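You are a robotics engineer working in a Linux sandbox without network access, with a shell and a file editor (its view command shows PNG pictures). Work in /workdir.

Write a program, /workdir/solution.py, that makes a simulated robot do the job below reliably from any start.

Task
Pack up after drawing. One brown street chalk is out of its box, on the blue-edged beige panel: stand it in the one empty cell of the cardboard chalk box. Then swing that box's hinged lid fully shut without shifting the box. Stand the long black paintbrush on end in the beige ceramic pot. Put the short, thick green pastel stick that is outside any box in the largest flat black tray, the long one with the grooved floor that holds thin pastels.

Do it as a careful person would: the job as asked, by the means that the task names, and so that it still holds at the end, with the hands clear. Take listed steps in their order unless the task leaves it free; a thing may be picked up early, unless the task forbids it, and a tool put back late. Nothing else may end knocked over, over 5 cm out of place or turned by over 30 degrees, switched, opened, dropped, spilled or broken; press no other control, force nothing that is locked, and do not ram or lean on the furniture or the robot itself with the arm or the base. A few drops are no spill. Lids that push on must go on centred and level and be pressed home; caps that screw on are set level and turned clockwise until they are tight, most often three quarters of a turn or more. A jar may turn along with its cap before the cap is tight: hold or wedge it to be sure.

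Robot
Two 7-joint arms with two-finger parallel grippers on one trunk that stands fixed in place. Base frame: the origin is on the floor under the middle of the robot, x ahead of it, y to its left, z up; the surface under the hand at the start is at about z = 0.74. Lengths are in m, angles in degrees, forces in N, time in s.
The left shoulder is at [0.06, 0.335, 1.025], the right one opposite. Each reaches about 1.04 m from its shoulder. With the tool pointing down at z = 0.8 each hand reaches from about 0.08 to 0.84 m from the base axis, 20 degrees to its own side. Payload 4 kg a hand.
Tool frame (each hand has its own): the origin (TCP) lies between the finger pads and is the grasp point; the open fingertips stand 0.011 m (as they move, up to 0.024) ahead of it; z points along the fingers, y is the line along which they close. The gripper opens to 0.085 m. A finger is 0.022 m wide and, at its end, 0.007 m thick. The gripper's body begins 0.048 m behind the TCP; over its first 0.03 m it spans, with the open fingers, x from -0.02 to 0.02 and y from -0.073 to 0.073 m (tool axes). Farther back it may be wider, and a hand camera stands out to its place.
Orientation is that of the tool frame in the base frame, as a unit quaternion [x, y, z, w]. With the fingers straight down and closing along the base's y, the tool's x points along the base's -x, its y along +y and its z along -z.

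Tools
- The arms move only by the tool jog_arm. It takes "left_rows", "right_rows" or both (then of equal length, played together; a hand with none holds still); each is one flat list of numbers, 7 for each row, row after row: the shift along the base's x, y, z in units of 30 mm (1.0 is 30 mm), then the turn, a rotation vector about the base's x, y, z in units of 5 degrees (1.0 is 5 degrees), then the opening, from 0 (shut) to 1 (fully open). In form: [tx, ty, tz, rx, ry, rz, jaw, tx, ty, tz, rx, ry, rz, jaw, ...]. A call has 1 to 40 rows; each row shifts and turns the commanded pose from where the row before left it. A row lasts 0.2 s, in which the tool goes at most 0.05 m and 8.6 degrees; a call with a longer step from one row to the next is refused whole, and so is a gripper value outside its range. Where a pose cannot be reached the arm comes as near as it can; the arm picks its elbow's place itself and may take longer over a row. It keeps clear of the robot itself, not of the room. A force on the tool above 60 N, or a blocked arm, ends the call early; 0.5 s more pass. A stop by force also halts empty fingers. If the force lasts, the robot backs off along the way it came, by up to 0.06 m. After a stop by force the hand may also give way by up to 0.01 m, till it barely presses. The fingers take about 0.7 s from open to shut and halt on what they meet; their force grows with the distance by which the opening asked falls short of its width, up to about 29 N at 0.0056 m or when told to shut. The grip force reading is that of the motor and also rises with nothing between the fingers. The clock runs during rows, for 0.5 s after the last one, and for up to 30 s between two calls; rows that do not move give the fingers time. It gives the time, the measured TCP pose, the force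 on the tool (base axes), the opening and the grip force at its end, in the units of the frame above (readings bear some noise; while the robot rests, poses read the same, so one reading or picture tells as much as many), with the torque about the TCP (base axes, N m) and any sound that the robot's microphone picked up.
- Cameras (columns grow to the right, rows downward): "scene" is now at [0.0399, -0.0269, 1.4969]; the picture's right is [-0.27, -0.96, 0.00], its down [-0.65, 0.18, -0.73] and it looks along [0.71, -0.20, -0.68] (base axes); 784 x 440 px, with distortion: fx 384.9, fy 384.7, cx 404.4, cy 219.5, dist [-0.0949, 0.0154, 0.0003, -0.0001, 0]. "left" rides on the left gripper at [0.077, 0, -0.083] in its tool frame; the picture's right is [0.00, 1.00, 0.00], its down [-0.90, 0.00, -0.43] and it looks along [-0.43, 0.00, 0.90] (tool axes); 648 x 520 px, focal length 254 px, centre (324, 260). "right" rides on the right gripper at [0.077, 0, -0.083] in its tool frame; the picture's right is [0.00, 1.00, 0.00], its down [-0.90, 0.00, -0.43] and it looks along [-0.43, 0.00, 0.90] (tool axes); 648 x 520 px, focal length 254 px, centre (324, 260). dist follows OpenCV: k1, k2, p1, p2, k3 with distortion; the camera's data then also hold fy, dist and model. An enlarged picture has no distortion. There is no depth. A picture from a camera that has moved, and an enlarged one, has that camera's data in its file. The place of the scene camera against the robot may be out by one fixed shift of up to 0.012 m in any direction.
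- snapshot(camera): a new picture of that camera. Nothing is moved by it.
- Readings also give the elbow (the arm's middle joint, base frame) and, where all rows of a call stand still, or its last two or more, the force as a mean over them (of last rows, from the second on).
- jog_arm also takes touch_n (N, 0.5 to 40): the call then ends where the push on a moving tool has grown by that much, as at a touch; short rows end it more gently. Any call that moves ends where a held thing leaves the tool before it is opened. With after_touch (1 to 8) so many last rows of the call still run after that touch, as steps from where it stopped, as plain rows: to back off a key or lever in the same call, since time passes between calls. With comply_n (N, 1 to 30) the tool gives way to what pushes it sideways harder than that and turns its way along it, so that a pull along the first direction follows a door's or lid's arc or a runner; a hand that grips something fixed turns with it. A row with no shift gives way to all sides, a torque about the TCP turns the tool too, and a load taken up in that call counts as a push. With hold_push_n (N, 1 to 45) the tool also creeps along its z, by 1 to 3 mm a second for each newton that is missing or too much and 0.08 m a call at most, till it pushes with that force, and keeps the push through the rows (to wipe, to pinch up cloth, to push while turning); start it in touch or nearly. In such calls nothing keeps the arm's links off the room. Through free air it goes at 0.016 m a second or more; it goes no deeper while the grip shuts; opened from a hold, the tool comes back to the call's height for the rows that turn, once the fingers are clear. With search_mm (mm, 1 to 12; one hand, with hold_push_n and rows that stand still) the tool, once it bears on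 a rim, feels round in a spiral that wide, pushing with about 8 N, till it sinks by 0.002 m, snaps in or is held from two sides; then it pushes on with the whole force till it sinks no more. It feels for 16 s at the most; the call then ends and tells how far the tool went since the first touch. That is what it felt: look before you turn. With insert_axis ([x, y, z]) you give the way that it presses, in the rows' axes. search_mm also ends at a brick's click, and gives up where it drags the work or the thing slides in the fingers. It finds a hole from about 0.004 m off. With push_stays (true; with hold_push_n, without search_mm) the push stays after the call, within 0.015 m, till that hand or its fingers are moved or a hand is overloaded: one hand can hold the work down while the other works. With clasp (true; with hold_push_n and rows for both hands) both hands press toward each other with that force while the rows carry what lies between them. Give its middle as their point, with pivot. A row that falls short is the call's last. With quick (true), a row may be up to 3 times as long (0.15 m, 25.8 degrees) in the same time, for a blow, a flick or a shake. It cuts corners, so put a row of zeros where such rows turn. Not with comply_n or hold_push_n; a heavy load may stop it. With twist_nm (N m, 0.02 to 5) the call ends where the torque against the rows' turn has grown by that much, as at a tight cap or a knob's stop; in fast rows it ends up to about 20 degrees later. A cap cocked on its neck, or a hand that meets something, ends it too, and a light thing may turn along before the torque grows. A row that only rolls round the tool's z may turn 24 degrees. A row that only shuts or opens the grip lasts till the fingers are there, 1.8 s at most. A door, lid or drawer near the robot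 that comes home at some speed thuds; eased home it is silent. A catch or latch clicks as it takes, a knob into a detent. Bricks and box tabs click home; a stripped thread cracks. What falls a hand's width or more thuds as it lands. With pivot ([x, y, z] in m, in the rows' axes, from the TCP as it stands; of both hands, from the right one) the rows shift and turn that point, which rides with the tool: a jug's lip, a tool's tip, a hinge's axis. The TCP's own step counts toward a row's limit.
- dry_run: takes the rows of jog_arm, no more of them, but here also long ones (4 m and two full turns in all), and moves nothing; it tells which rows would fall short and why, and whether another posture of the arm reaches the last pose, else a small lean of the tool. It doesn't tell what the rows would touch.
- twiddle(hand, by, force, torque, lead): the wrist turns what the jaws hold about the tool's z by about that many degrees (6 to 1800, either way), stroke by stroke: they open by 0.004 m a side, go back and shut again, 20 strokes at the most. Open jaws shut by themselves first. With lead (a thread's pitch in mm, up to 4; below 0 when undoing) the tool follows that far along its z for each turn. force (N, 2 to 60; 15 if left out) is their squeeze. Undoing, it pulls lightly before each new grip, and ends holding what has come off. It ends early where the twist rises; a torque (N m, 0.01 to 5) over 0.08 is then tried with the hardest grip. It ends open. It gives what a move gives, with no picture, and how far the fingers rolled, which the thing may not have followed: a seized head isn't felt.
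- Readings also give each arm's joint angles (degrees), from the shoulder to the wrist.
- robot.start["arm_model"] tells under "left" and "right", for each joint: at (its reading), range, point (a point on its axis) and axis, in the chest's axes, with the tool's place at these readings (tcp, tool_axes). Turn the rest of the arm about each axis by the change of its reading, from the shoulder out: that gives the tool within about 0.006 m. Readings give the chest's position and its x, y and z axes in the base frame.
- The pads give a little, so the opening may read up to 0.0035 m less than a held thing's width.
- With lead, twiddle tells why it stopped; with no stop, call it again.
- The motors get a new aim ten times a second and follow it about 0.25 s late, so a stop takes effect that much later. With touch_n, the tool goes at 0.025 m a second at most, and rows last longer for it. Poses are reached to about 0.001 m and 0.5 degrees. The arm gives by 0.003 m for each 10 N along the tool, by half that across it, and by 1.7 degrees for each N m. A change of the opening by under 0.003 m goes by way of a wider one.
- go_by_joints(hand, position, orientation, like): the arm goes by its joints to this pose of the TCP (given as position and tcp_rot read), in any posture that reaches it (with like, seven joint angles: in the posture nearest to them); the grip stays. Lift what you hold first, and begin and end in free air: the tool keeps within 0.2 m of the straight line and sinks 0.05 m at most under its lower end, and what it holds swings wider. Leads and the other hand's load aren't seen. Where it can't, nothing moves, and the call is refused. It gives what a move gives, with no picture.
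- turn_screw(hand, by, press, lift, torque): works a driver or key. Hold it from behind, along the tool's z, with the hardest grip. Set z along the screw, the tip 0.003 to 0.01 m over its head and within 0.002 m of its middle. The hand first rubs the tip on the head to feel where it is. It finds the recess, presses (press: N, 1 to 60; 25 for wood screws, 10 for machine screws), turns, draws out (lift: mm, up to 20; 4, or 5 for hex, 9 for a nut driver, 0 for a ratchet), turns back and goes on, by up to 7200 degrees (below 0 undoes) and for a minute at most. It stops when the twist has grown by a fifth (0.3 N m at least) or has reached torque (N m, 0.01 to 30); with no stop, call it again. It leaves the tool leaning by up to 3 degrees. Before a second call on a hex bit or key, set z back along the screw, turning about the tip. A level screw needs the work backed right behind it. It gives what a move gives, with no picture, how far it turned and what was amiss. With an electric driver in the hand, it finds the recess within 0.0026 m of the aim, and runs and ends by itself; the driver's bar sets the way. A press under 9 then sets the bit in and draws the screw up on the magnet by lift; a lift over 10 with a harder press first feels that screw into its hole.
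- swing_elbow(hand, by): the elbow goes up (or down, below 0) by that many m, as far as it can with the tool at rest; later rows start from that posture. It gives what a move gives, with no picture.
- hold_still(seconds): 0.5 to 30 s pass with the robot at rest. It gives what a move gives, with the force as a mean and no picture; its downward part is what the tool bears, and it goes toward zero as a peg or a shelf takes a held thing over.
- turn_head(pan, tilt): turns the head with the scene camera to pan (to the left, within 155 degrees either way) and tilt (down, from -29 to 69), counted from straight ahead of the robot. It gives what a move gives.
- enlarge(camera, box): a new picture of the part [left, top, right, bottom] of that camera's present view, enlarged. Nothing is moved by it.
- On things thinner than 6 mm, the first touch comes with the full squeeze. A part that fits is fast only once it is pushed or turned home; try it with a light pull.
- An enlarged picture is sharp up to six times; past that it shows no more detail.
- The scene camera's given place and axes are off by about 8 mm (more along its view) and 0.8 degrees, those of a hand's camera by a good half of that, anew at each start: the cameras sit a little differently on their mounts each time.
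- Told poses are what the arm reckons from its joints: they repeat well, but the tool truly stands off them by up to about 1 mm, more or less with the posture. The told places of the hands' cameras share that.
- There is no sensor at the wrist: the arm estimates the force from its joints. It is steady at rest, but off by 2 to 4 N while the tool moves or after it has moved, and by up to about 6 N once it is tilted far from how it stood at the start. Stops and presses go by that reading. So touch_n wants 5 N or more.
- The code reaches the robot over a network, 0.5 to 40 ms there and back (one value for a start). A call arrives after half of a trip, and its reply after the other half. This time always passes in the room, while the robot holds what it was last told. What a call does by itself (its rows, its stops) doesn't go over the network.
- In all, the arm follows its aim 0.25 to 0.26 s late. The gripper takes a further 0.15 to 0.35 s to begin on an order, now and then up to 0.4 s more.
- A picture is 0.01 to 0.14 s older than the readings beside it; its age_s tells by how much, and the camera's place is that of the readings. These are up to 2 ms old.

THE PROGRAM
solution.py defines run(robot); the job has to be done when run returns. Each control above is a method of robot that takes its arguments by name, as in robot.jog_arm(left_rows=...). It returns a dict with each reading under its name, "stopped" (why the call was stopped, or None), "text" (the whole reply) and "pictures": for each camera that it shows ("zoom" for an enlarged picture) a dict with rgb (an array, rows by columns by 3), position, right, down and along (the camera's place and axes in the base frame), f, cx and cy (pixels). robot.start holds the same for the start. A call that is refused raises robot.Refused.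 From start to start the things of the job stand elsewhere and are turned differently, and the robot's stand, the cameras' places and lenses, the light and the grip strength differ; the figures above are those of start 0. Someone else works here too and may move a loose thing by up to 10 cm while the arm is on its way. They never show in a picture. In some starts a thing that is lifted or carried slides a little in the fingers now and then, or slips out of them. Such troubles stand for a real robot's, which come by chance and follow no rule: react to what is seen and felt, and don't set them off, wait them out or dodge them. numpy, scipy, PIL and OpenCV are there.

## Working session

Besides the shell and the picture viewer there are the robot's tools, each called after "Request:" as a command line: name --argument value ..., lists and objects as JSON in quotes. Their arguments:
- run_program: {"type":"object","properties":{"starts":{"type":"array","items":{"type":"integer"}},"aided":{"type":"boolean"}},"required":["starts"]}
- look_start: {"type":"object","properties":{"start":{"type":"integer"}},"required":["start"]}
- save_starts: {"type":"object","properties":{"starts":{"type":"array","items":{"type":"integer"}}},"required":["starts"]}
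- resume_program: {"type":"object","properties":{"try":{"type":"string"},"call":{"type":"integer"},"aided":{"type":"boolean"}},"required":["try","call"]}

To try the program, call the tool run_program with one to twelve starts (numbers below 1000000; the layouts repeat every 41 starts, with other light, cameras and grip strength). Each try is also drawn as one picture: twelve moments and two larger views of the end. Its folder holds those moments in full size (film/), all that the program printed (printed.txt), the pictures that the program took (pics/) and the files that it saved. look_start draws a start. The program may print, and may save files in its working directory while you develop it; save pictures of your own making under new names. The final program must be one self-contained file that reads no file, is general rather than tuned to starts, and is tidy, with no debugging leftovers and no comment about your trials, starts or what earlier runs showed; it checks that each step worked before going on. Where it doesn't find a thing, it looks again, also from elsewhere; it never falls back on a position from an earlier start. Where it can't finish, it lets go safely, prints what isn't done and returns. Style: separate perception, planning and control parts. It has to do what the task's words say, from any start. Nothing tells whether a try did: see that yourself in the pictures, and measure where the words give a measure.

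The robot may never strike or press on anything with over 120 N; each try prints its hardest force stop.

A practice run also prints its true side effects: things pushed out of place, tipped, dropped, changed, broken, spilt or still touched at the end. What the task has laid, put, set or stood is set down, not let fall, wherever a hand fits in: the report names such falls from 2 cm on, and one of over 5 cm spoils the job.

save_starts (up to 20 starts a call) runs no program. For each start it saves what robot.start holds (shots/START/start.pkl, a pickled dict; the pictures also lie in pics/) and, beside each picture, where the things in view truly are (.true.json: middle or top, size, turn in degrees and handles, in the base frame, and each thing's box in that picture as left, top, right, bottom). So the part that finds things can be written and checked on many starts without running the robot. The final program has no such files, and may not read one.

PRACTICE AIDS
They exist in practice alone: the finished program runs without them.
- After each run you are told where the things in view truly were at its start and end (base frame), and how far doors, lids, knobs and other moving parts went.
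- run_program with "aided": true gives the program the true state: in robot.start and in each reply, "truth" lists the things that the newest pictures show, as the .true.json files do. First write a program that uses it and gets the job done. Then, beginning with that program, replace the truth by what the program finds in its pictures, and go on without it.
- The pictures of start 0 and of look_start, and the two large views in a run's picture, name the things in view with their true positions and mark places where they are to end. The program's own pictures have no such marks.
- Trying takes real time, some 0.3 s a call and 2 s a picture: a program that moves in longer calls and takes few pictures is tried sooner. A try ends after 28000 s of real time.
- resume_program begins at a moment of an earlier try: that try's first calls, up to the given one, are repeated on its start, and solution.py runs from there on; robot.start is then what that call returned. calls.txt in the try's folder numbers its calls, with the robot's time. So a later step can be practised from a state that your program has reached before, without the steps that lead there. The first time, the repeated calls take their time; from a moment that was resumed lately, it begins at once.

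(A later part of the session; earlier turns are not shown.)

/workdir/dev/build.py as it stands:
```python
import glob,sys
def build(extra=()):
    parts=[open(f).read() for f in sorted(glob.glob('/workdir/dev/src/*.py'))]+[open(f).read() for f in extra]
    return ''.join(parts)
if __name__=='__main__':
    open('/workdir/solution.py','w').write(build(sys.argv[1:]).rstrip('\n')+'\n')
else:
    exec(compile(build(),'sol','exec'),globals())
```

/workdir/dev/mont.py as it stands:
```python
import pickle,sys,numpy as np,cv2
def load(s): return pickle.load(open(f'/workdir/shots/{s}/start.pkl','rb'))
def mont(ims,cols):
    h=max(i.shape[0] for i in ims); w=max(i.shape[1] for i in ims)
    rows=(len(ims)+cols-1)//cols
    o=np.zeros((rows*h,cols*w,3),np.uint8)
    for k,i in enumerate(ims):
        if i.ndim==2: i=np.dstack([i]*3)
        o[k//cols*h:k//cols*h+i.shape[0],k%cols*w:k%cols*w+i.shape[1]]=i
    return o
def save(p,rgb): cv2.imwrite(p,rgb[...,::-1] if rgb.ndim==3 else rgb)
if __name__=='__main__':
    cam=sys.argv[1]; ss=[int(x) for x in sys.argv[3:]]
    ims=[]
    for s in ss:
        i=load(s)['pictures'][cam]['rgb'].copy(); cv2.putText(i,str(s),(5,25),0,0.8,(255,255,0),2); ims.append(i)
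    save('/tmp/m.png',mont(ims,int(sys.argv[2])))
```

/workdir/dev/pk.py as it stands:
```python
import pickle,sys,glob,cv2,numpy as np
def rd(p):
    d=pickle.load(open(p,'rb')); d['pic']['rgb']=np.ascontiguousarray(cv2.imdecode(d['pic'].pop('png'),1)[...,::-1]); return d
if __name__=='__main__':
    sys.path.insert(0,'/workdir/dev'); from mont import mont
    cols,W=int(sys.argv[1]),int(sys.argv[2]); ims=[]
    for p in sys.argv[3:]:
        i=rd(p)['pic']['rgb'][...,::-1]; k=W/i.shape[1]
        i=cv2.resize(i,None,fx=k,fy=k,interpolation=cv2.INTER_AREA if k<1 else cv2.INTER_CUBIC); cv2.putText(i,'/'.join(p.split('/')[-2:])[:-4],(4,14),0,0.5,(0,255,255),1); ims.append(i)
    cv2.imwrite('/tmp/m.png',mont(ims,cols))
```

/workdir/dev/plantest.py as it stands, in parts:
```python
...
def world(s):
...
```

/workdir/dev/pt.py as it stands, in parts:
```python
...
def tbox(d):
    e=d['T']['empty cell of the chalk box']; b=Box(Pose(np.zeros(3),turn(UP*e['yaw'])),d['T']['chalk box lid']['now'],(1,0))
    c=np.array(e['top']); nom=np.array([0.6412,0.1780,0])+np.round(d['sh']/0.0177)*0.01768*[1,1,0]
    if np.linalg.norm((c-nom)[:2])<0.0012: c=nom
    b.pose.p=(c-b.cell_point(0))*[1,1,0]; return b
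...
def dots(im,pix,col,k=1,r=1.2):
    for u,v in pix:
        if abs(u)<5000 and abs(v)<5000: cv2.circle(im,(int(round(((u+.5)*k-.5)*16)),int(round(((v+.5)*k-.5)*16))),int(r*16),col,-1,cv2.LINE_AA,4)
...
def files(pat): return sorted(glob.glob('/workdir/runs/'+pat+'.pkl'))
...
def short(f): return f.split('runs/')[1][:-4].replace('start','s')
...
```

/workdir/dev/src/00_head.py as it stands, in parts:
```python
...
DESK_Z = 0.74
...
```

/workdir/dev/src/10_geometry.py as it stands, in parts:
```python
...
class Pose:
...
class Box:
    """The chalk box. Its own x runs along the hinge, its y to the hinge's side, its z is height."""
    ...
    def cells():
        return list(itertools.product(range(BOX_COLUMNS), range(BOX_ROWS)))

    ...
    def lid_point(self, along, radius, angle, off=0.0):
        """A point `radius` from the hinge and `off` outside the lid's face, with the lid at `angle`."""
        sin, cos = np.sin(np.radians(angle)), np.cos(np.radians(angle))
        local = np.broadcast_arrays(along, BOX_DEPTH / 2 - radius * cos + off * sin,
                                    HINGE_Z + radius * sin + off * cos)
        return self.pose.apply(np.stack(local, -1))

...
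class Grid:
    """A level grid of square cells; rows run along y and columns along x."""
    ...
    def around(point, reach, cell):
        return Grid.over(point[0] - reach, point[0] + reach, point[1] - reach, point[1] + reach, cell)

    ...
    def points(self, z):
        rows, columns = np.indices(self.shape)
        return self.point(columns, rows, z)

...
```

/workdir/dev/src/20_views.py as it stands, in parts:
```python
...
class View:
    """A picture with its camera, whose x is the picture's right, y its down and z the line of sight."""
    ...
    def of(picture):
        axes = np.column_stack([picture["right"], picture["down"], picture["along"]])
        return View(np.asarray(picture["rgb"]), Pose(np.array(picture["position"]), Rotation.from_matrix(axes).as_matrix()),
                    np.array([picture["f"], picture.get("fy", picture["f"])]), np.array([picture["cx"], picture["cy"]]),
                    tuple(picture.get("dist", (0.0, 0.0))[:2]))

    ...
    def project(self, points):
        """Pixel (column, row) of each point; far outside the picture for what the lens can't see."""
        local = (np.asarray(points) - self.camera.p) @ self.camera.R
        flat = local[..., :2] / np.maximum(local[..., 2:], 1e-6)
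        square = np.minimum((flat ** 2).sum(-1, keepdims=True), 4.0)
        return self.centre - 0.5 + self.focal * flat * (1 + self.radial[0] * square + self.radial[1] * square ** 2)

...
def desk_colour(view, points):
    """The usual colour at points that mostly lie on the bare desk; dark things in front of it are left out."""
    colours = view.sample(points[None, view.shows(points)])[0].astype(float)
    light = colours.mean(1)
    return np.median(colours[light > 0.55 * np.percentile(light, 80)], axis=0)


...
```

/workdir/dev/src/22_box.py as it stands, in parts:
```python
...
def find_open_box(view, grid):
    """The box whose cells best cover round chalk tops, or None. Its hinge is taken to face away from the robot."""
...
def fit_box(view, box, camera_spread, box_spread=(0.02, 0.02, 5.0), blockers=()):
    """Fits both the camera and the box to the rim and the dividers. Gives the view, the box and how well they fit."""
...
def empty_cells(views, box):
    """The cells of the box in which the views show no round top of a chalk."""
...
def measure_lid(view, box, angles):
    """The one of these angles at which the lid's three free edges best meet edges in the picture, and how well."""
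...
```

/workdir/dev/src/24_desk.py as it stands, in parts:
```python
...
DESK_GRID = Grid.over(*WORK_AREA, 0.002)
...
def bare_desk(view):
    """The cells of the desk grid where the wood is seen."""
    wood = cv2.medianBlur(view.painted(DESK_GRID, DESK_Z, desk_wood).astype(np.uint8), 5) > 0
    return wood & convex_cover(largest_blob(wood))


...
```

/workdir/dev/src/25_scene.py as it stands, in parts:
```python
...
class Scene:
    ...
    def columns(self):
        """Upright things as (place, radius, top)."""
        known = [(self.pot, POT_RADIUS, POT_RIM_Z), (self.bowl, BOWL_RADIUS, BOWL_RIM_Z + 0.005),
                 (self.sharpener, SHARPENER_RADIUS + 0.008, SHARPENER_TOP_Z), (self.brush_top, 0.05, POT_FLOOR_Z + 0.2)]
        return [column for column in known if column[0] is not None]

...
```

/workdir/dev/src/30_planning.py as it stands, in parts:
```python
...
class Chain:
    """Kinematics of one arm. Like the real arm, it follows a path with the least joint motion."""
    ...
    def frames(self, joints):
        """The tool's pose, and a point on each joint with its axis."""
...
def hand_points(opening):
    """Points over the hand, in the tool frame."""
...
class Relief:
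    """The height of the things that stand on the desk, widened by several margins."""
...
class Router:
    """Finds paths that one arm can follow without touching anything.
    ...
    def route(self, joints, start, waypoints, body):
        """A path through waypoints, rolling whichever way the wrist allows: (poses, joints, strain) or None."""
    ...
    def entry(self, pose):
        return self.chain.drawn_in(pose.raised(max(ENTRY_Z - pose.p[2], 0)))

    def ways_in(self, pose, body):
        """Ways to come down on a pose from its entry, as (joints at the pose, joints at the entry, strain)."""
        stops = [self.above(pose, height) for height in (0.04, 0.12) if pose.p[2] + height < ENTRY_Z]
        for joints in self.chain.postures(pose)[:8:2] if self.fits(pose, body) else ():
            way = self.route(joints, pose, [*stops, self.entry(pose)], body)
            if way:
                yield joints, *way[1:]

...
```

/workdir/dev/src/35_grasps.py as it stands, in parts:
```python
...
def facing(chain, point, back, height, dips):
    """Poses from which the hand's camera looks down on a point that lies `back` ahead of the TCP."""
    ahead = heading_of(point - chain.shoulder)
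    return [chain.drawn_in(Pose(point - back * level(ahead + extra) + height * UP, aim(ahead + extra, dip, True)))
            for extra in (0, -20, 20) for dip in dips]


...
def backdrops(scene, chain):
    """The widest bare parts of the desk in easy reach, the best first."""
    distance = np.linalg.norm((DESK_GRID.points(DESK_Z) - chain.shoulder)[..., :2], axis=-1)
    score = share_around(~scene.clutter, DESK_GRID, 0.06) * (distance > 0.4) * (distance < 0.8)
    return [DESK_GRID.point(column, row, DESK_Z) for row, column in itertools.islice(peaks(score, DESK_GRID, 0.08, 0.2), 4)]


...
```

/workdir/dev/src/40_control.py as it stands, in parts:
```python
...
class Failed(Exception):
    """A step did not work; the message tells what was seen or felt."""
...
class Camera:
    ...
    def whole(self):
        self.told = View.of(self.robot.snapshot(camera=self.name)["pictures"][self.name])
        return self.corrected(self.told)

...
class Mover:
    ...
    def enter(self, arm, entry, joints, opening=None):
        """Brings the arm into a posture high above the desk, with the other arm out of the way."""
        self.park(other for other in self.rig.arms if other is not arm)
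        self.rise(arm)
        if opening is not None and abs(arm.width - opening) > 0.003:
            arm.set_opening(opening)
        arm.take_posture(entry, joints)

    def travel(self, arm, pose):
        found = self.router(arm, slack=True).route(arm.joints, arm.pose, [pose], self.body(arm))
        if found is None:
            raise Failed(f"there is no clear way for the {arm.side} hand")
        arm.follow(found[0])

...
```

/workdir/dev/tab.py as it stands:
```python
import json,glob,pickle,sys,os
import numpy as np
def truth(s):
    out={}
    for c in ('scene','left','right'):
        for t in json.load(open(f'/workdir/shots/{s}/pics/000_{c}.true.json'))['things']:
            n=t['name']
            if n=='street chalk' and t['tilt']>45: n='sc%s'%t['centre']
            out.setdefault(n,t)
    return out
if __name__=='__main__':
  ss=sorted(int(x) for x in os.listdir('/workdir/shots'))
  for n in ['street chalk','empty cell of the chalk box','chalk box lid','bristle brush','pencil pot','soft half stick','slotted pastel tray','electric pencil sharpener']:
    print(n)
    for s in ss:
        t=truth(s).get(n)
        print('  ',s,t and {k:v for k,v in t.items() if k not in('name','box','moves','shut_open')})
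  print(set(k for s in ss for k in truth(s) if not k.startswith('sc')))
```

```bash
cd /workdir/runs/015_start12; grep -v "TRUE" log.txt | cut -c1-190 | head -130
```

```text
[18 c5 p5]  survey -> None 
[18 c7 p7]    fit_box -> (V, Box([0.6639 0.123 ] h-45.42 lid100.0 None), 0.956) 
[18 c7 p7]   seek_box -> Box([0.6639 0.123 ] h-45.42 lid100.0 None) 
[18 c9 p9]    measure_lying -> Rod([0.9806 0.2021 0.7615] h48.6 t0.0) 
[18 c9 p9]   seek_rod -> Rod([0.9806 0.2021 0.7615] h48.6 t0.0) 
[28 c12 p10]    fit_camera_to_fingers -> (V, 0.992) 
[28 c12 p10]   calibrate -> True 
[41 c16 p11]    fit_box -> (V, Box([0.6573 0.1273] h-45.58 lid100.0 None), 0.244) 
[41 c16 p11]    fit_box -> (V, Box([0.6506 0.1279] h-45.39 lid100.0 None), 0.949) 
[41 c17 p12]    fit_box -> (V, Box([0.6537 0.1303] h-45.42 lid100.0 None), 0.366) 
[41 c17 p12]    fit_box -> (V, Box([0.6617 0.123 ] h-45.30 lid100.0 None), 0.982) 
[41 c17 p12]    empty_cells -> ((1, 0)) 
[41 c17 p12]   inspect_box -> None 
[41 c17 p12]   plan_transfer -> None 
[41 c17 p12]   plan_transfer -> Grasp(270,28,True,0.000) j[ -3.  60.   5.  38. -63.  49.  74.] goal[0.8488 0.3312 0.759 ] cpu7
[63 c21 p13]    measure_lying -> Rod([0.9688 0.212  0.7615] h44.7 t0.0) 
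[63 c21 p13]    fit_chalk -> (Rod([0.9696 0.2125 0.7604] h44.8 t0.0), 0.979) 
[63 c21 p13]   look_at_rod -> Rod([0.9696 0.2125 0.7615] h44.8 t0.0) 
[65 c23 p14]    measure_lying -> Rod([0.9693 0.2122 0.7615] h44.8 t0.0) 
[65 c23 p14]    fit_chalk -> (Rod([0.9692 0.2119 0.7604] h44.9 t0.0), 0.979) 
[65 c23 p14]   look_at_rod -> Rod([0.9692 0.2119 0.7615] h44.9 t0.0) 
[69 c24 p14]    guarded False miss [-1.2  0.8 -2.3] at [0.9668 0.2139 0.7657] w 0.0852
[69 c25 p15]    measure_lying -> Rod([0.9695 0.2104 0.7615] h46.8 t0.0) 
[69 c25 p15]   straddle -> True 
[72 c27 p15]   pick_up -> None 
[76 c29 p15]     guarded False miss [ 0.2 -0.4  0.1] at [0.849  0.3308 0.7671] w 0.0705
[79 c30 p15]     guarded False miss [ 0.7 -1.3  6.3] at [0.8495 0.3299 0.7573] w 0.0705
[79 c30 p15]    lower -> None 
[83 c32 p15]   set_down -> Rod([0.8508 0.3292 0.7542] h44.6 t0.0) 
[83 c33 p16]    measure_lying -> Rod([0.8511 0.327  0.7525] h44.6 t0.0) 
[83 c33 p16]    fit_chalk -> (Rod([0.8515 0.328  0.7519] h44.1 t0.0), 0.947) 
[83 c33 p16]   look_at_rod -> Rod([0.8515 0.328  0.7525] h44.1 t0.0) 
[83 c33 p16]   plan_transfer -> Grasp(0,35.0,True,-0.027) j[ 15.  49.  -9.  56.  65.  64. -89.] goal[0.6335 0.1869 0.9264] 
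[100 c38 p17]    measure_lying -> Rod([0.8518 0.3303 0.7525] h44.1 t0.0) 
[100 c38 p17]    fit_chalk -> (Rod([0.8512 0.3293 0.7522] h44.1 t0.0), 0.957) 
[100 c38 p17]   look_at_rod -> Rod([0.8512 0.3293 0.7525] h44.1 t0.0) 
[102 c40 p18]    measure_lying -> Rod([0.8534 0.331  0.7525] h44.1 t0.0) 
[102 c40 p18]    fit_chalk -> (Rod([0.8515 0.3293 0.7514] h44.2 t0.0), 0.840) 
[102 c40 p18]   look_at_rod -> Rod([0.8515 0.3293 0.7525] h44.2 t0.0) 
[104 c41 p18]    guarded False miss [-0.6 -0.4 -0.6] at [0.8251 0.3038 0.7637] w 0.0516
[104 c42 p19]    measure_lying -> Rod([0.8537 0.3309 0.7525] h44.2 t0.0) 
[104 c42 p19]   straddle -> True 
[108 c44 p19]   pick_up -> None 
[114 c46 p20]    fit_box -> (V, Box([0.6501 0.1279] h-45.43 lid100.0 (1, 0)), 0.937) 
[114 c47 p21]    fit_box -> (V, Box([0.6489 0.1279] h-45.40 lid100.0 (1, 0)), 0.985) 
[114 c47 p21]    fit_chalk -> (Rod([0.6426 0.1786 0.8937] h5.5 t88.1), 0.606) 
[114 c47 p21]   chalk_at_box -> Rod([0.01   0.0003 0.0343] h2.3 t56.5) 
[116 c48 p21]   guarded False miss [-0.4  0.6 -0. ] at [0.6338 0.1871 0.8945] w 0.0252
[116 c49 p22]    fit_box -> (V, Box([0.65   0.1277] h-45.43 lid100.0 (1, 0)), 0.945) 
[116 c50 p23]    fit_box -> (V, Box([0.6495 0.1279] h-45.40 lid100.0 (1, 0)), 0.983) 
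[116 c50 p23]    fit_chalk -> (Rod([0.6409 0.1791 0.8605] h14.9 t88.6), 0.590) 
[116 c50 p23]   chalk_at_box -> Rod([ 0.0099 -0.      0.0343] h4.0 t57.0) 
[123 c56 p23]    guarded False miss [ 0.4 -0.3  0.2] at [0.6358 0.1861 0.8766] w 0.0252
[127 c58 p23]    guarded False miss [ 0.  -0.4 -1.2] at [0.6348 0.1868 0.8622] w 0.0252
[132 c59 p23]    STOP stopped in row 19 (left hand): the force on the tool changed by as much as was asked; the commanded pose now l
[132 c59 p23]    guarded True miss [-0.6 -0.4 10.7] at [0.6342 0.1864 0.8332] w 0.0252
[132 c59 p23]   insert_chalk -> True 
[136 c61 p23]  stand_chalk -> None cpu17
[146 c64 p24]  survey -> None 
[146 c65 p25]   fit_box -> (V, Box([0.6501 0.1278] h-45.53 lid100.0 (1, 0)), 0.938) 
[146 c65 p25]   measure_lid -> (60.000, 0.573) 
[146 c65 p25]   empty_cells -> () 
[146 c65 p25]  box_is_full -> True 
[161 c69 p25]   guarded False miss [ 0.4 -0.   0.1] at [0.6704 0.0992 0.9445] w 0.0
[166 c70 p25]   guarded False miss [-0.3 -0.1 -0.5] at [0.6125 0.1573 0.8647] w 0.0
[174 c71 p25]   STOP stopped in row 37 (left hand): the force on the tool changed by as much as was asked; the commanded pose now l
[174 c71 p25]   guarded True miss [2.3 1.8 3.5] at [0.613  0.1614 0.8393] w 0.0
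[174 c71 p25]  shut_lid -> None 
[187 c75 p26]  survey -> None 
[187 c76 p27]   measure_lid -> (60.000, 0.559) 
[187 c76 p27]   empty_cells -> () 
[187 c76 p27]   measure_lid -> (60.000, 0.559) 
[187 c76 p27]  lid_is_shut -> False 
[202 c80 p27]   guarded False miss [-0.6  0.5 -0.2] at [0.6694 0.0997 0.9442] w 0.0
[207 c81 p27]   guarded False miss [ 0.1 -0.2 -0.1] at [0.6129 0.1572 0.8651] w 0.0
[216 c82 p27]   STOP stopped in row 37 (left hand): the force on the tool changed by as much as was asked; the commanded pose now l
[216 c82 p27]   guarded True miss [-1.   1.2  3.6] at [0.6097 0.1608 0.8394] w 0.0
[216 c82 p27]  shut_lid -> None 
[228 c86 p28]  survey -> None 
[228 c87 p29]   measure_lid -> (60.000, 0.557) 
[228 c87 p29]   empty_cells -> () 
[228 c87 p29]   measure_lid -> (60.000, 0.557) 
[228 c87 p29]  lid_is_shut -> False 
[243 c91 p29]   guarded False miss [-0.6  0.6 -0.1] at [0.6694 0.0998 0.9443] w 0.0
[248 c92 p29]   guarded False miss [ 0.2 -0.7 -0.2] at [0.613  0.1567 0.865 ] w 0.0
[256 c93 p29]   guarded False miss [-1.   1.1  3.3] at [0.6097 0.1607 0.8391] w 0.0
[256 c93 p29]  shut_lid -> None 
[269 c97 p30]  survey -> None 
[269 c98 p31]   measure_lid -> (0.000, 0.561) 
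[269 c98 p31]   empty_cells -> () 
[269 c98 p31]   measure_lid -> (60.000, 0.554) 
[269 c98 p31]  lid_is_shut -> False 
[284 c102 p31]   guarded False miss [-0.5 -0.3 -0.9] at [0.6695 0.0989 0.9435] w 0.0
[290 c103 p31]   guarded False miss [-0.3 -0.2  0.8] at [0.6125 0.1572 0.866 ] w 0.0
[298 c104 p31]   STOP stopped in row 39 (left hand): the force on the tool changed by as much as was asked; the commanded pose now l
[298 c104 p31]   guarded True miss [2.6 1.5 3.4] at [0.6133 0.1611 0.8392] w 0.0
[298 c104 p31]  shut_lid -> None 
[310 c108 p32]  survey -> None 
[310 c109 p33]   measure_lid -> (0.000, 0.568) 
[310 c109 p33]   empty_cells -> () 
[310 c109 p33]   measure_lid -> (60.000, 0.552) 
[310 c109 p33]  lid_is_shut -> False 
[310 c111 p35]    pot_near -> [ 0.965 -0.264  0.835] 
[310 c111 p35]   seek_pot -> [ 0.965 -0.264  0.835] 
[310 c113 p37]    measure_lying -> Rod([ 0.7033 -0.0925  0.746 ] h35.6 t0.0) 
[310 c113 p37]   seek_rod -> Rod([ 0.7033 -0.0925  0.746 ] h35.6 t0.0) cpu5
[322 c114 p37]   stand_brush FAILED there is no clear way for the right hand
[328 c116 p38]  survey -> None 
[328 c117 p39]   black_in_pot -> 0.000 
[328 c117 p39]  brush_is_in_pot -> False 
[328 c119 p41]    pot_near -> [ 0.965 -0.264  0.835] 
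[328 c119 p41]   seek_pot -> [ 0.965 -0.264  0.835] 
[328 c121 p43]    measure_lying -> Rod([ 0.7045 -0.0921  0.746 ] h35.6 t0.0) 
[328 c121 p43]   seek_rod -> Rod([ 0.7045 -0.0921  0.746 ] h35.6 t0.0) cpu4
[339 c122 p43]   stand_brush FAILED there is no clear way for the right hand
[345 c124 p44]  survey -> None 
[345 c125 p45]   black_in_pot -> 0.000 
[345 c125 p45]  brush_is_in_pot -> False 
[345 c127 p47]    pot_near -> [ 0.965 -0.264  0.835] 
[345 c127 p47]   seek_pot -> [ 0.965 -0.264  0.835] 
[345 c129 p49]    measure_lying -> Rod([ 0.7055 -0.0913  0.746 ] h35.6 t0.0) 
[345 c129 p49]   seek_rod -> Rod([ 0.7055 -0.0913  0.746 ] h35.6 t0.0) cpu4
[356 c130 p49]   stand_brush FAILED there is no clear way for the right hand
[362 c132 p50]  survey -> None 
[362 c133 p51]   black_in_pot -> 0.000 
[362 c133 p51]  brush_is_in_pot -> False 
[362 c135 p53]    pot_near -> [ 0.965 -0.264  0.835] 
[362 c135 p53]   seek_pot -> [ 0.965 -0.264  0.835] 
[362 c137 p55]    measure_lying -> Rod([ 0.7033 -0.0925  0.746 ] h35.6 t0.0) 
[362 c137 p55]   seek_rod -> Rod([ 0.7033 -0.0925  0.746 ] h35.6 t0.0) cpu4
```

```bash
cd /workdir/dev; cat >> pt.py <<'EOF'
def seen(f):
    d=rd(f); v=View.of(d['pic'])
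    if d.get('fix'): v=replace(v,camera=v.camera@Pose(*d['fix']),desk=d['desk'])
    return d,v
def chains(s=0):
    st=load(s); chest=Pose(np.array(st['chest position']),np.array(st['chest axes']).T)
    return [Chain(st['arm_model'][h],chest) for h in('left','right')]
EOF
cat > t.py <<'EOF'
from pt import *
ims=[]
for f in files('015*/25_*')+files('015*/06_*'):
    d,v=seen(f); b=tbox(d); im=v.rgb.copy()
    if '06_' in f: v,b,_=fit_box(v,replace(b,pose=find_open_box(v,Grid.around(b.middle,.15,.0012)).pose),[1e-4]*3+[.3]*3)
    for a,c in((101,(0,255,0)),(60,(255,0,0))):
        t=np.linspace(0,1,12); P=np.vstack([b.lid_point(-.074,t*.118,a),b.lid_point(.074,t*.118,a),b.lid_point((2*t-1)*.074,.118,a)]); dots(im,v.project(P),c)
    print([np.round(measure_lid(v,b,np.array([a])),2).tolist() for a in(0.,60.,80.,98.,100.,101.,102.,104.)])
    ims.append(im[...,::-1])
cv2.imwrite('/tmp/m.png',np.hstack([i[:440] for i in ims]))
EOF
python3 t.py; sed -n 112,118p ../runs/015_start12/calls.txt | cut -c1-600
```

```text
[[0.0, 0.68], [60.0, 0.73], [80.0, 0.03], [98.0, 0.66], [100.0, 0.73], [101.0, 0.68], [102.0, 0.59], [104.0, 0.32]]
[[0.0, 0.52], [60.0, 0.42], [80.0, 0.02], [98.0, 0.31], [100.0, 0.26], [101.0, 0.16], [102.0, 0.06], [104.0, -0.03]]
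112 312.0 s snapshot
113 315.7 s enlarge
114 322.3 s go_by_joints
115 327.9 s go_by_joints
116 327.9 s snapshot
117 328.8 s enlarge
118 328.9 s snapshot
```

View /tmp/m.png

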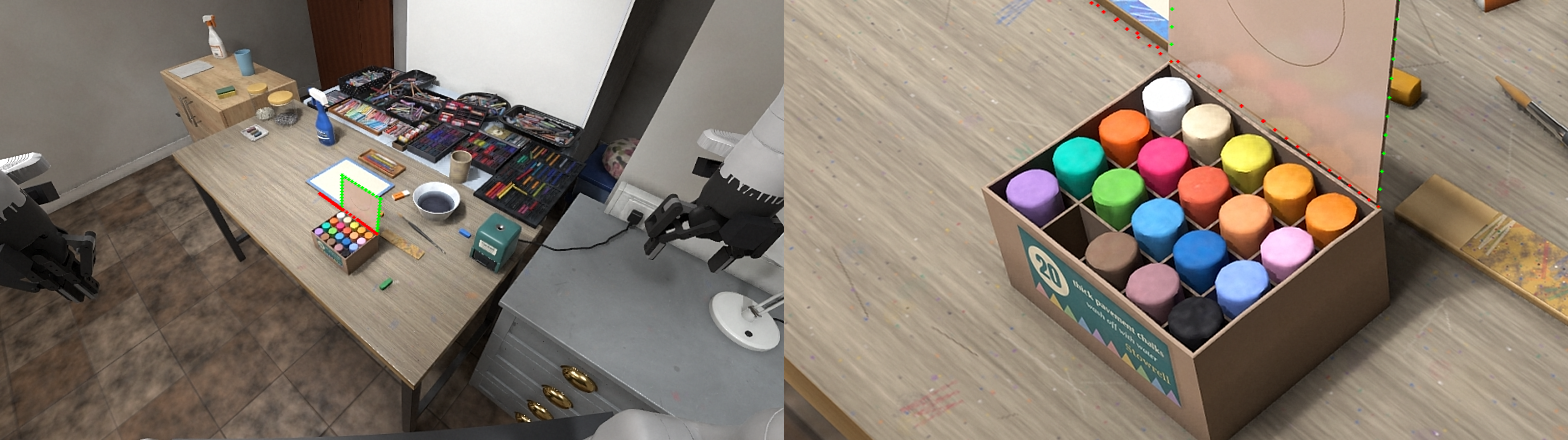

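```bash
cd /workdir/dev; cat > t.py <<'EOF'
from plantest import *
L,R,sc,rods,st=world(12)
d,v=seen(files('015*/33_*')[0]); print(short(files('015*/33_*')[0]))
d,v=seen(files('015*/[0-9]*survey*')[-1]); sc.clutter=~bare_desk(v); sc.box.lid_angle=60
for ch in(R,L):
  rt=Router(ch,Relief(sc.box,sc.columns()))
  for spot in backdrops(sc,ch):
    print(spot)
    for pose in facing(ch,spot,0,0.12,(60,75))[:1]:
        body=hand_points(0.085)
        for j,je,s in rt.ways_in(pose,body):
            f=Router(ch,rt.relief,True).route(je,rt.entry(pose),[pose],body)
            print('  ',pose.p,j.round(),je.round(),round(s,2),f and f[1].round(),ch.frames(je)[1][3])
EOF
python3 t.py; python3 -c "
import json;print(open('/workdir/runs/015_start12/calls.txt').read()[:300])"; ls /workdir/runs/015_start12/film
```

```text
015_s12/33_seek_pot_scene
[ 0.472 -0.064  0.74 ]
   [ 0.472 -0.064  0.86 ] [ 60.  29.  38. 126. -95.  18.  92.] [ 94.  12.  74. 109. -27.  41.  26.] 0.18 None [ 0.0629 -0.2327  1.4344]
   [ 0.472 -0.064  0.86 ] [ -1.  35. -47. 124.  96.  25. -89.] [-27.  23. -80. 105.  42.  46. -36.] 0.26 [  6.  31. -36. 124.  96.  18. -91.] [ 0.1984 -0.4114  1.4139]
[ 0.528 -0.122  0.74 ]
   [ 0.528 -0.122  0.86 ] [ 47.  30.  32. 122. -88.  16.  85.] [ 77.  15.  68. 105. -30.  42.  28.] 0.17 [ 41.  29.  23. 122. -86.  11.  84.] [ 0.0947 -0.2175  1.429 ]
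   [ 0.528 -0.122  0.86 ] [ -3.  33. -37. 120.  90.  19. -84.] [-29.  23. -71. 102.  39.  45. -33.] 0.22 [  3.  31. -28. 120.  88.  14. -83.] [ 0.1936 -0.4141  1.415 ]
   [ 0.528 -0.122  0.86 ] [ 56.  33.  45. 123. -90.  24.  86.] [ 82.  19.  76. 105. -36.  45.  34.] 0.24 [ 50.  31.  37. 122. -89.  19.  86.] [ 0.0904 -0.1923  1.4215]
   [ 0.528 -0.122  0.86 ] [-11.  38. -50. 120.  92.  28. -83.] [-31.  27. -78. 102.  47.  49. -39.] 0.34 [ -7.  35. -43. 120.  91.  23. -84.] [ 0.2143 -0.4349  1.4022]
[0.466 0.016 0.74 ]
   [0.466 0.016 0.86 ] [ 20.  33. -28. 117.  80.  15. -75.] [ -6.  23. -64.  99.  38.  45. -31.] 0.19 [ 22.  32. -25. 117.  78.  13. -73.] [ 0.22   -0.3557  1.4133]
   [0.466 0.016 0.86 ] [ 55.  30.  21. 118. -75.  11.  73.] [ 86.  17.  60. 102. -30.  43.  27.] 0.19 [ 55.  30.  20. 118. -75.  11.  72.] [ 0.0767 -0.2004  1.425 ]
   [0.466 0.016 0.86 ] [ 27.  31. -19. 117.  72.  10. -68.] [ -4.  22. -60.  99.  34.  44. -28.] 0.15 [ 26.  31. -19. 117.  72.  10. -69.] [ 0.2095 -0.3487  1.4178]
   [0.466 0.016 0.86 ] [  20.   33.  -28.  117. -100.  -15.  105.] [  -6.   23.  -64.   99. -142.  -45.  149.] 0.56 [  22.   32.  -25.  117. -102.  -13.  106.] [ 0.2197 -0.3555  1.4134]
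[ 0.398 -0.032  0.74 ]
[0.86  0.366 0.74 ]
   [0.86  0.366 0.86 ] [-1. 58.  4. 55. -6. 37.  4.] [-1. 49.  5. 37. -5. 64.  2.] 0.0 [-1. 58.  4. 55. -6. 37.  4.] [0.3794 0.3426 1.2984]
   [0.86  0.366 0.86 ] [  3.  58.  14.  55. -18.  38.  11.] [  2.  50.  17.  37. -16.  64.   6.] 0.04 [  3.  58.  14.  55. -18.  38.  11.] [0.3812 0.3229 1.2965]
   [0.86  0.366 0.86 ] [  7.  59.  24.  56. -31.  40.  17.] [  6.  50.  29.  37. -27.  66.  10.] 0.14 [  7.  59.  24.  56. -31.  40.  18.] [0.3851 0.3042 1.2907]
   [0.86  0.366 0.86 ] [ 11.  60.  34.  56. -43.  43.  23.] [  9.  52.  40.  38. -37.  68.  13.] 0.3 [ 11.  60.  34.  56. -43.  43.  23.] [0.3897 0.2862 1.2825]
[ 0.472 -0.064  0.74 ]
   [ 0.472 -0.064  0.86 ] [ 25.  36. -27. 110.  67.  16. -61.] [  5.  27. -57.  92.  38.  47. -29.] 0.21 [ 25.  36. -27. 110.  67.  16. -61.] [0.2432 0.3225 1.4037]
   [ 0.472 -0.064  0.86 ] [ 61.  34.  26. 111. -66.  16.  62.] [ 83.  22.  56.  95. -34.  46.  29.] 0.22 [ 62.  34.  26. 111. -67.  16.  63.] [0.0876 0.1673 1.4121]
   [ 0.472 -0.064  0.86 ] [ 18.  39. -37. 110.  76.  22. -67.] [  2.  29. -64.  92.  44.  49. -34.] 0.29 [ 19.  38. -35. 110.  75.  21. -67.] [0.2615 0.3321 1.3944]
   [ 0.472 -0.064  0.86 ] [ 68.  36.  36. 112. -75.  21.  69.] [ 87.  25.  63.  95. -39.  48.  33.] 0.29 [ 67.  36.  35. 111. -74.  21.  68.] [0.0781 0.1501 1.405 ]
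[ 0.528 -0.122  0.74 ]
   [ 0.528 -0.122  0.86 ] [42. 40. -3. 94.  6. 16. -5.] [40. 27. -6. 78.  4. 45. -2.] 0.02 [42. 40. -3. 94.  6. 16. -5.] [0.2119 0.2102 1.3985]
   [ 0.528 -0.122  0.86 ] [ 38.  41.  -9.  94.  19.  17. -16.] [ 33.  28. -18.  77.  13.  46.  -9.] 0.04 [ 38.  41.  -9.  94.  19.  17. -16.] [0.23   0.2265 1.3956]
   [ 0.528 -0.122  0.86 ] [ 34.  41. -15.  94.  31.  18. -26.] [ 27.  30. -29.  77.  22.  47. -15.] 0.09 [ 34.  41. -16.  94.  32.  18. -27.] [0.2491 0.2418 1.3903]
   [ 0.528 -0.122  0.86 ] [ 30.  42. -22.  94.  43.  21. -36.] [ 21.  32. -39.  77.  30.  49. -20.] 0.16 [ 30.  43. -23.  94.  44.  21. -37.] [0.269  0.2558 1.3825]
[0.794 0.32  0.74 ]
   [0.794 0.32  0.86 ] [ 2. 49.  4. 75. -6. 27.  5.] [ 3. 39.  5. 57. -5. 54.  3.] 0.0 [ 2. 49.  4. 75. -6. 27.  5.] [0.3265 0.3214 1.3503]
   [0.794 0.32  0.86 ] [  7.  49.  12.  75. -19.  28.  14.] [  8.  40.  17.  57. -15.  55.   9.] 0.03 [  7.  49.  12.  75. -19.  28.  15.] [0.3274 0.2972 1.3481]
   [0.794 0.32  0.86 ] [ 11.  50.  20.  75. -31.  29.  23.] [ 13.  41.  28.  57. -25.  57.  14.] 0.1 [ 11.  50.  20.  75. -32.  30.  23.] [0.3298 0.2735 1.3427]
   [0.794 0.32  0.86 ] [ 16.  51.  29.  75. -43.  33.  31.] [ 18.  42.  39.  58. -34.  59.  18.] 0.21 [ 16.  51.  29.  75. -43.  33.  31.] [0.3339 0.2504 1.3342]
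1 8.9 s go_by_joints
2 16.9 s go_by_joints
3 18.2 s turn_head
4 18.2 s snapshot
5 18.3 s snapshot
6 19.3 s snapshot
7 19.9 s enlarge
8 20.1 s snapshot
9 21.7 s enlarge
10 26.3 s go_by_joints
11 28.5 s jog_arm
12 28.5 s snapshot
13 31.7 s jog_arm
14 39.3 s go_by_joints
15 40.6 s jog_arm
16 40.7 s enl
00_0s.png
01_32s.png
02_81s.png
03_146s.png
04_187s.png
05_284s.png
06_329s.png
07_364s.png
08_382s.png
09_412s.png
10_427s.png
11_445s.png
```

```bash
cd /workdir/dev; cat > ed.py <<'EOF'
def sub(f,a,b,n=1):
    import glob
    p=glob.glob('/workdir/dev/src/'+f+'*')[0]; s=open(p).read(); assert s.count(a)>=1,(f,a); open(p,'w').write(s.replace(a,b) if n==0 else s.replace(a,b,n))
EOF
python3 - <<'EOF'
from ed import sub
sub('30','(max(15 - abs(joints[5]), 0) / 15) ** 2','(max(30 - abs(joints[5]), 0) / 20) ** 2')
sub('30','''            way = self.route(joints, pose, [*stops, self.entry(pose)], body)
            if way:
                yield joints, *way[1:]
''','''            up = self.route(joints, pose, [*stops, self.entry(pose)], body)
            down = up and self.route(up[1], self.entry(pose), [*stops[::-1], pose], body)
            if down:
                yield down[1], up[1], down[2]
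''')
sub('40','''        """Comes from above to the first of the poses that has a clear way in."""
        router, body = self.router(arm), self.body(arm) if opening is None else hand_points(opening)
        for pose in poses:
            for _, joints, _ in router.ways_in(pose, body):
                self.enter(arm, router.entry(pose), joints, opening)
                self.travel(arm, pose)
                return
        raise Failed(f"the {arm.side} hand can't get where it is needed")
''','''        """Comes from above to one of the poses; an early one is taken unless it strains the arm."""
        router, body = self.router(arm), self.body(arm) if opening is None else hand_points(opening)
        ways = [(strain + 0.1 * rank, pose, joints) for rank, pose in enumerate(poses) for _, joints, strain in router.ways_in(pose, body)]
        if not ways:
            raise Failed(f"the {arm.side} hand can't get where it is needed")
        _, pose, joints = min(ways, key=lambda way: way[0])
        self.enter(arm, router.entry(pose), joints, opening)
        self.travel(arm, pose)
''')
sub('35','for extra in (0, -20, 20) for dip in dips]','for extra in (0, -25, 25) for dip in dips]')
sub('50','0.12, (60, 75))','0.12, (65, 80))')
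sub('50','0.0, 0.0, (65, 50))','0.0, 0.0, (65, 80))')
sub('45','np.arange(60.0, 120.0)','np.arange(80.0, 120.0)')
sub('45','''        angle, clarity = measure_lid(view, box, np.arange(0.0, 120.0))
        if len(empty_cells([view], box)) < len(Box.cells()) - 2:
            angle = measure_lid(view, box, np.arange(20.0, 120.0))[0]
        self.scene.box = replace(box, lid_angle=angle)
        return angle < 3
''','''        angle, clarity = measure_lid(view, box, np.arange(0.0, 30.0))
        shut = angle < 3 and clarity > 0.3 and len(empty_cells([view], box)) > len(Box.cells()) - 3
        if shut:
            self.scene.box = replace(box, lid_angle=0.0)
        return shut
''')
sub('45','''        self.head.desk = desk_colour(self.head.whole(), DESK_GRID.points(DESK_Z)[::5, ::5].reshape(-1, 3))
''','''        self.head.desk = desk_colour(self.head.whole(), DESK_GRID.points(DESK_Z)[::5, ::5].reshape(-1, 3))
''')
EOF
python3 build.py spy.py
```

```text
(no output)
```

Request:
run_program --starts '[12,2]' --aided true

```text
start 12: the program ran to its end; ended at 324 s after 154 calls; force stops 0; side effects: none; picture: runs/016_start12/film.png
truly, at the start (base frame, m): street chalk middle [0.969, 0.212, 0.761], turned -135.0 degrees; empty cell of the chalk box top [0.641, 0.178, 0.743], turned -135.0 degrees; chalk box lid middle [0.7, 0.078, 0.875], turned to 101.0 degrees (shut 0.0, open 112.0); bristle brush middle [0.702, -0.095, 0.746], turned 38.0 degrees; pencil pot middle [0.965, -0.262, 0.788], turned -116.0 degrees; soft half stick middle [0.518, 0.013, 0.747], turned 130.0 degrees; slotted pastel tray top [0.938, -0.541, 0.752], turned -135.0 degrees; electric pencil sharpener middle [0.601, -0.297, 0.801], turned -135.0 degrees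; street chalk middle [0.579, 0.116, 0.778], turned -149.0 degrees; street chalk middle [0.6, 0.136, 0.778], turned -149.0 degrees; street chalk middle [0.621, 0.157, 0.778], turned -149.0 degrees; street chalk middle [0.599, 0.096, 0.778], turned -149.0 degrees; street chalk middle [0.62, 0.116, 0.778], turned -149.0 degrees; street chalk middle [0.641, 0.137, 0.778], turned -149.0 degrees; street chalk middle [0.619, 0.076, 0.778], turned -149.0 degrees; street chalk middle [0.662, 0.199, 0.778], turned -149.0 degrees
truly, at the end (base frame, m): street chalk middle [0.642, 0.178, 0.778], turned -87.0 degrees; chalk box lid middle [0.649, 0.129, 0.816], turned to -0.0 degrees (shut 0.0, open 112.0); bristle brush middle [0.993, -0.258, 0.839], turned 6.0 degrees; pencil pot middle [0.965, -0.262, 0.788], turned -116.0 degrees; soft half stick middle [0.815, -0.428, 0.759], turned 30.0 degrees; slotted pastel tray top [0.938, -0.541, 0.752], turned -136.0 degrees
truly, parts that move: chalk box lid turns from 0 (shut) to 112 (open) degrees: 101 at the start, -0 to 101.1 on the way, -0 at the end; fixative spray trigger turns from 0 (shut) to 20 (open) degrees: -0 at the start, -0 to -0 on the way, -0 at the end
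robot time 322.7 calls 154 pictures 58

start 2: the program ran to its end; ended at 301 s after 159 calls; force stops 0; side effects: none; picture: runs/016_start2/film.png
truly, at the start (base frame, m): street chalk middle [0.969, 0.212, 0.761], turned -135.0 degrees; chalk box lid middle [0.7, 0.078, 0.875], turned to 101.0 degrees (shut 0.0, open 112.0); bristle brush middle [0.718, -0.09, 0.746], turned -133.0 degrees; pencil pot middle [0.966, -0.211, 0.788], turned 9.0 degrees; soft half stick middle [0.482, -0.132, 0.747], turned -78.0 degrees; slotted pastel tray top [0.938, -0.541, 0.752], turned -135.0 degrees; street chalk middle [0.579, 0.116, 0.778], turned -149.0 degrees; street chalk middle [0.6, 0.136, 0.778], turned -149.0 degrees; street chalk middle [0.599, 0.096, 0.778], turned -149.0 degrees; street chalk middle [0.621, 0.157, 0.778], turned -149.0 degrees; street chalk middle [0.62, 0.116, 0.778], turned -149.0 degrees; street chalk middle [0.619, 0.076, 0.778], turned -149.0 degrees; street chalk middle [0.641, 0.137, 0.778], turned -149.0 degrees; street chalk middle [0.64, 0.097, 0.779], turned -149.0 degrees; street chalk middle [0.639, 0.056, 0.778], turned -149.0 degrees; street chalk middle [0.661, 0.158, 0.778], turned -149.0 degrees
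truly, at the end (base frame, m): street chalk middle [0.64, 0.178, 0.778], turned -83.0 degrees; chalk box lid middle [0.649, 0.129, 0.816], turned to -0.0 degrees (shut 0.0, open 112.0); bristle brush middle [0.718, -0.09, 0.746], turned -133.0 degrees; pencil pot middle [0.966, -0.211, 0.788], turned 9.0 degrees; soft half stick middle [0.824, -0.429, 0.759], turned -150.0 degrees; slotted pastel tray top [0.938, -0.541, 0.752], turned -136.0 degrees
truly, parts that move: chalk box lid turns from 0 (shut) to 112 (open) degrees: 101 at the start, -0 to 101.1 on the way, -0 at the end; fixative spray trigger turns from 0 (shut) to 20 (open) degrees: -0 at the start, -0 to -0 on the way, -0 at the end
stand the brush in the pot: neither hand can take the brush where it lies
stand the brush in the pot: neither hand can take the brush where it lies
stand the brush in the pot: neither hand can take the brush where it lies
stand the brush in the pot: neither hand can take the brush where it lies
Not done: stand the brush in the pot
robot time 300.5 calls 159 pictures 77
```

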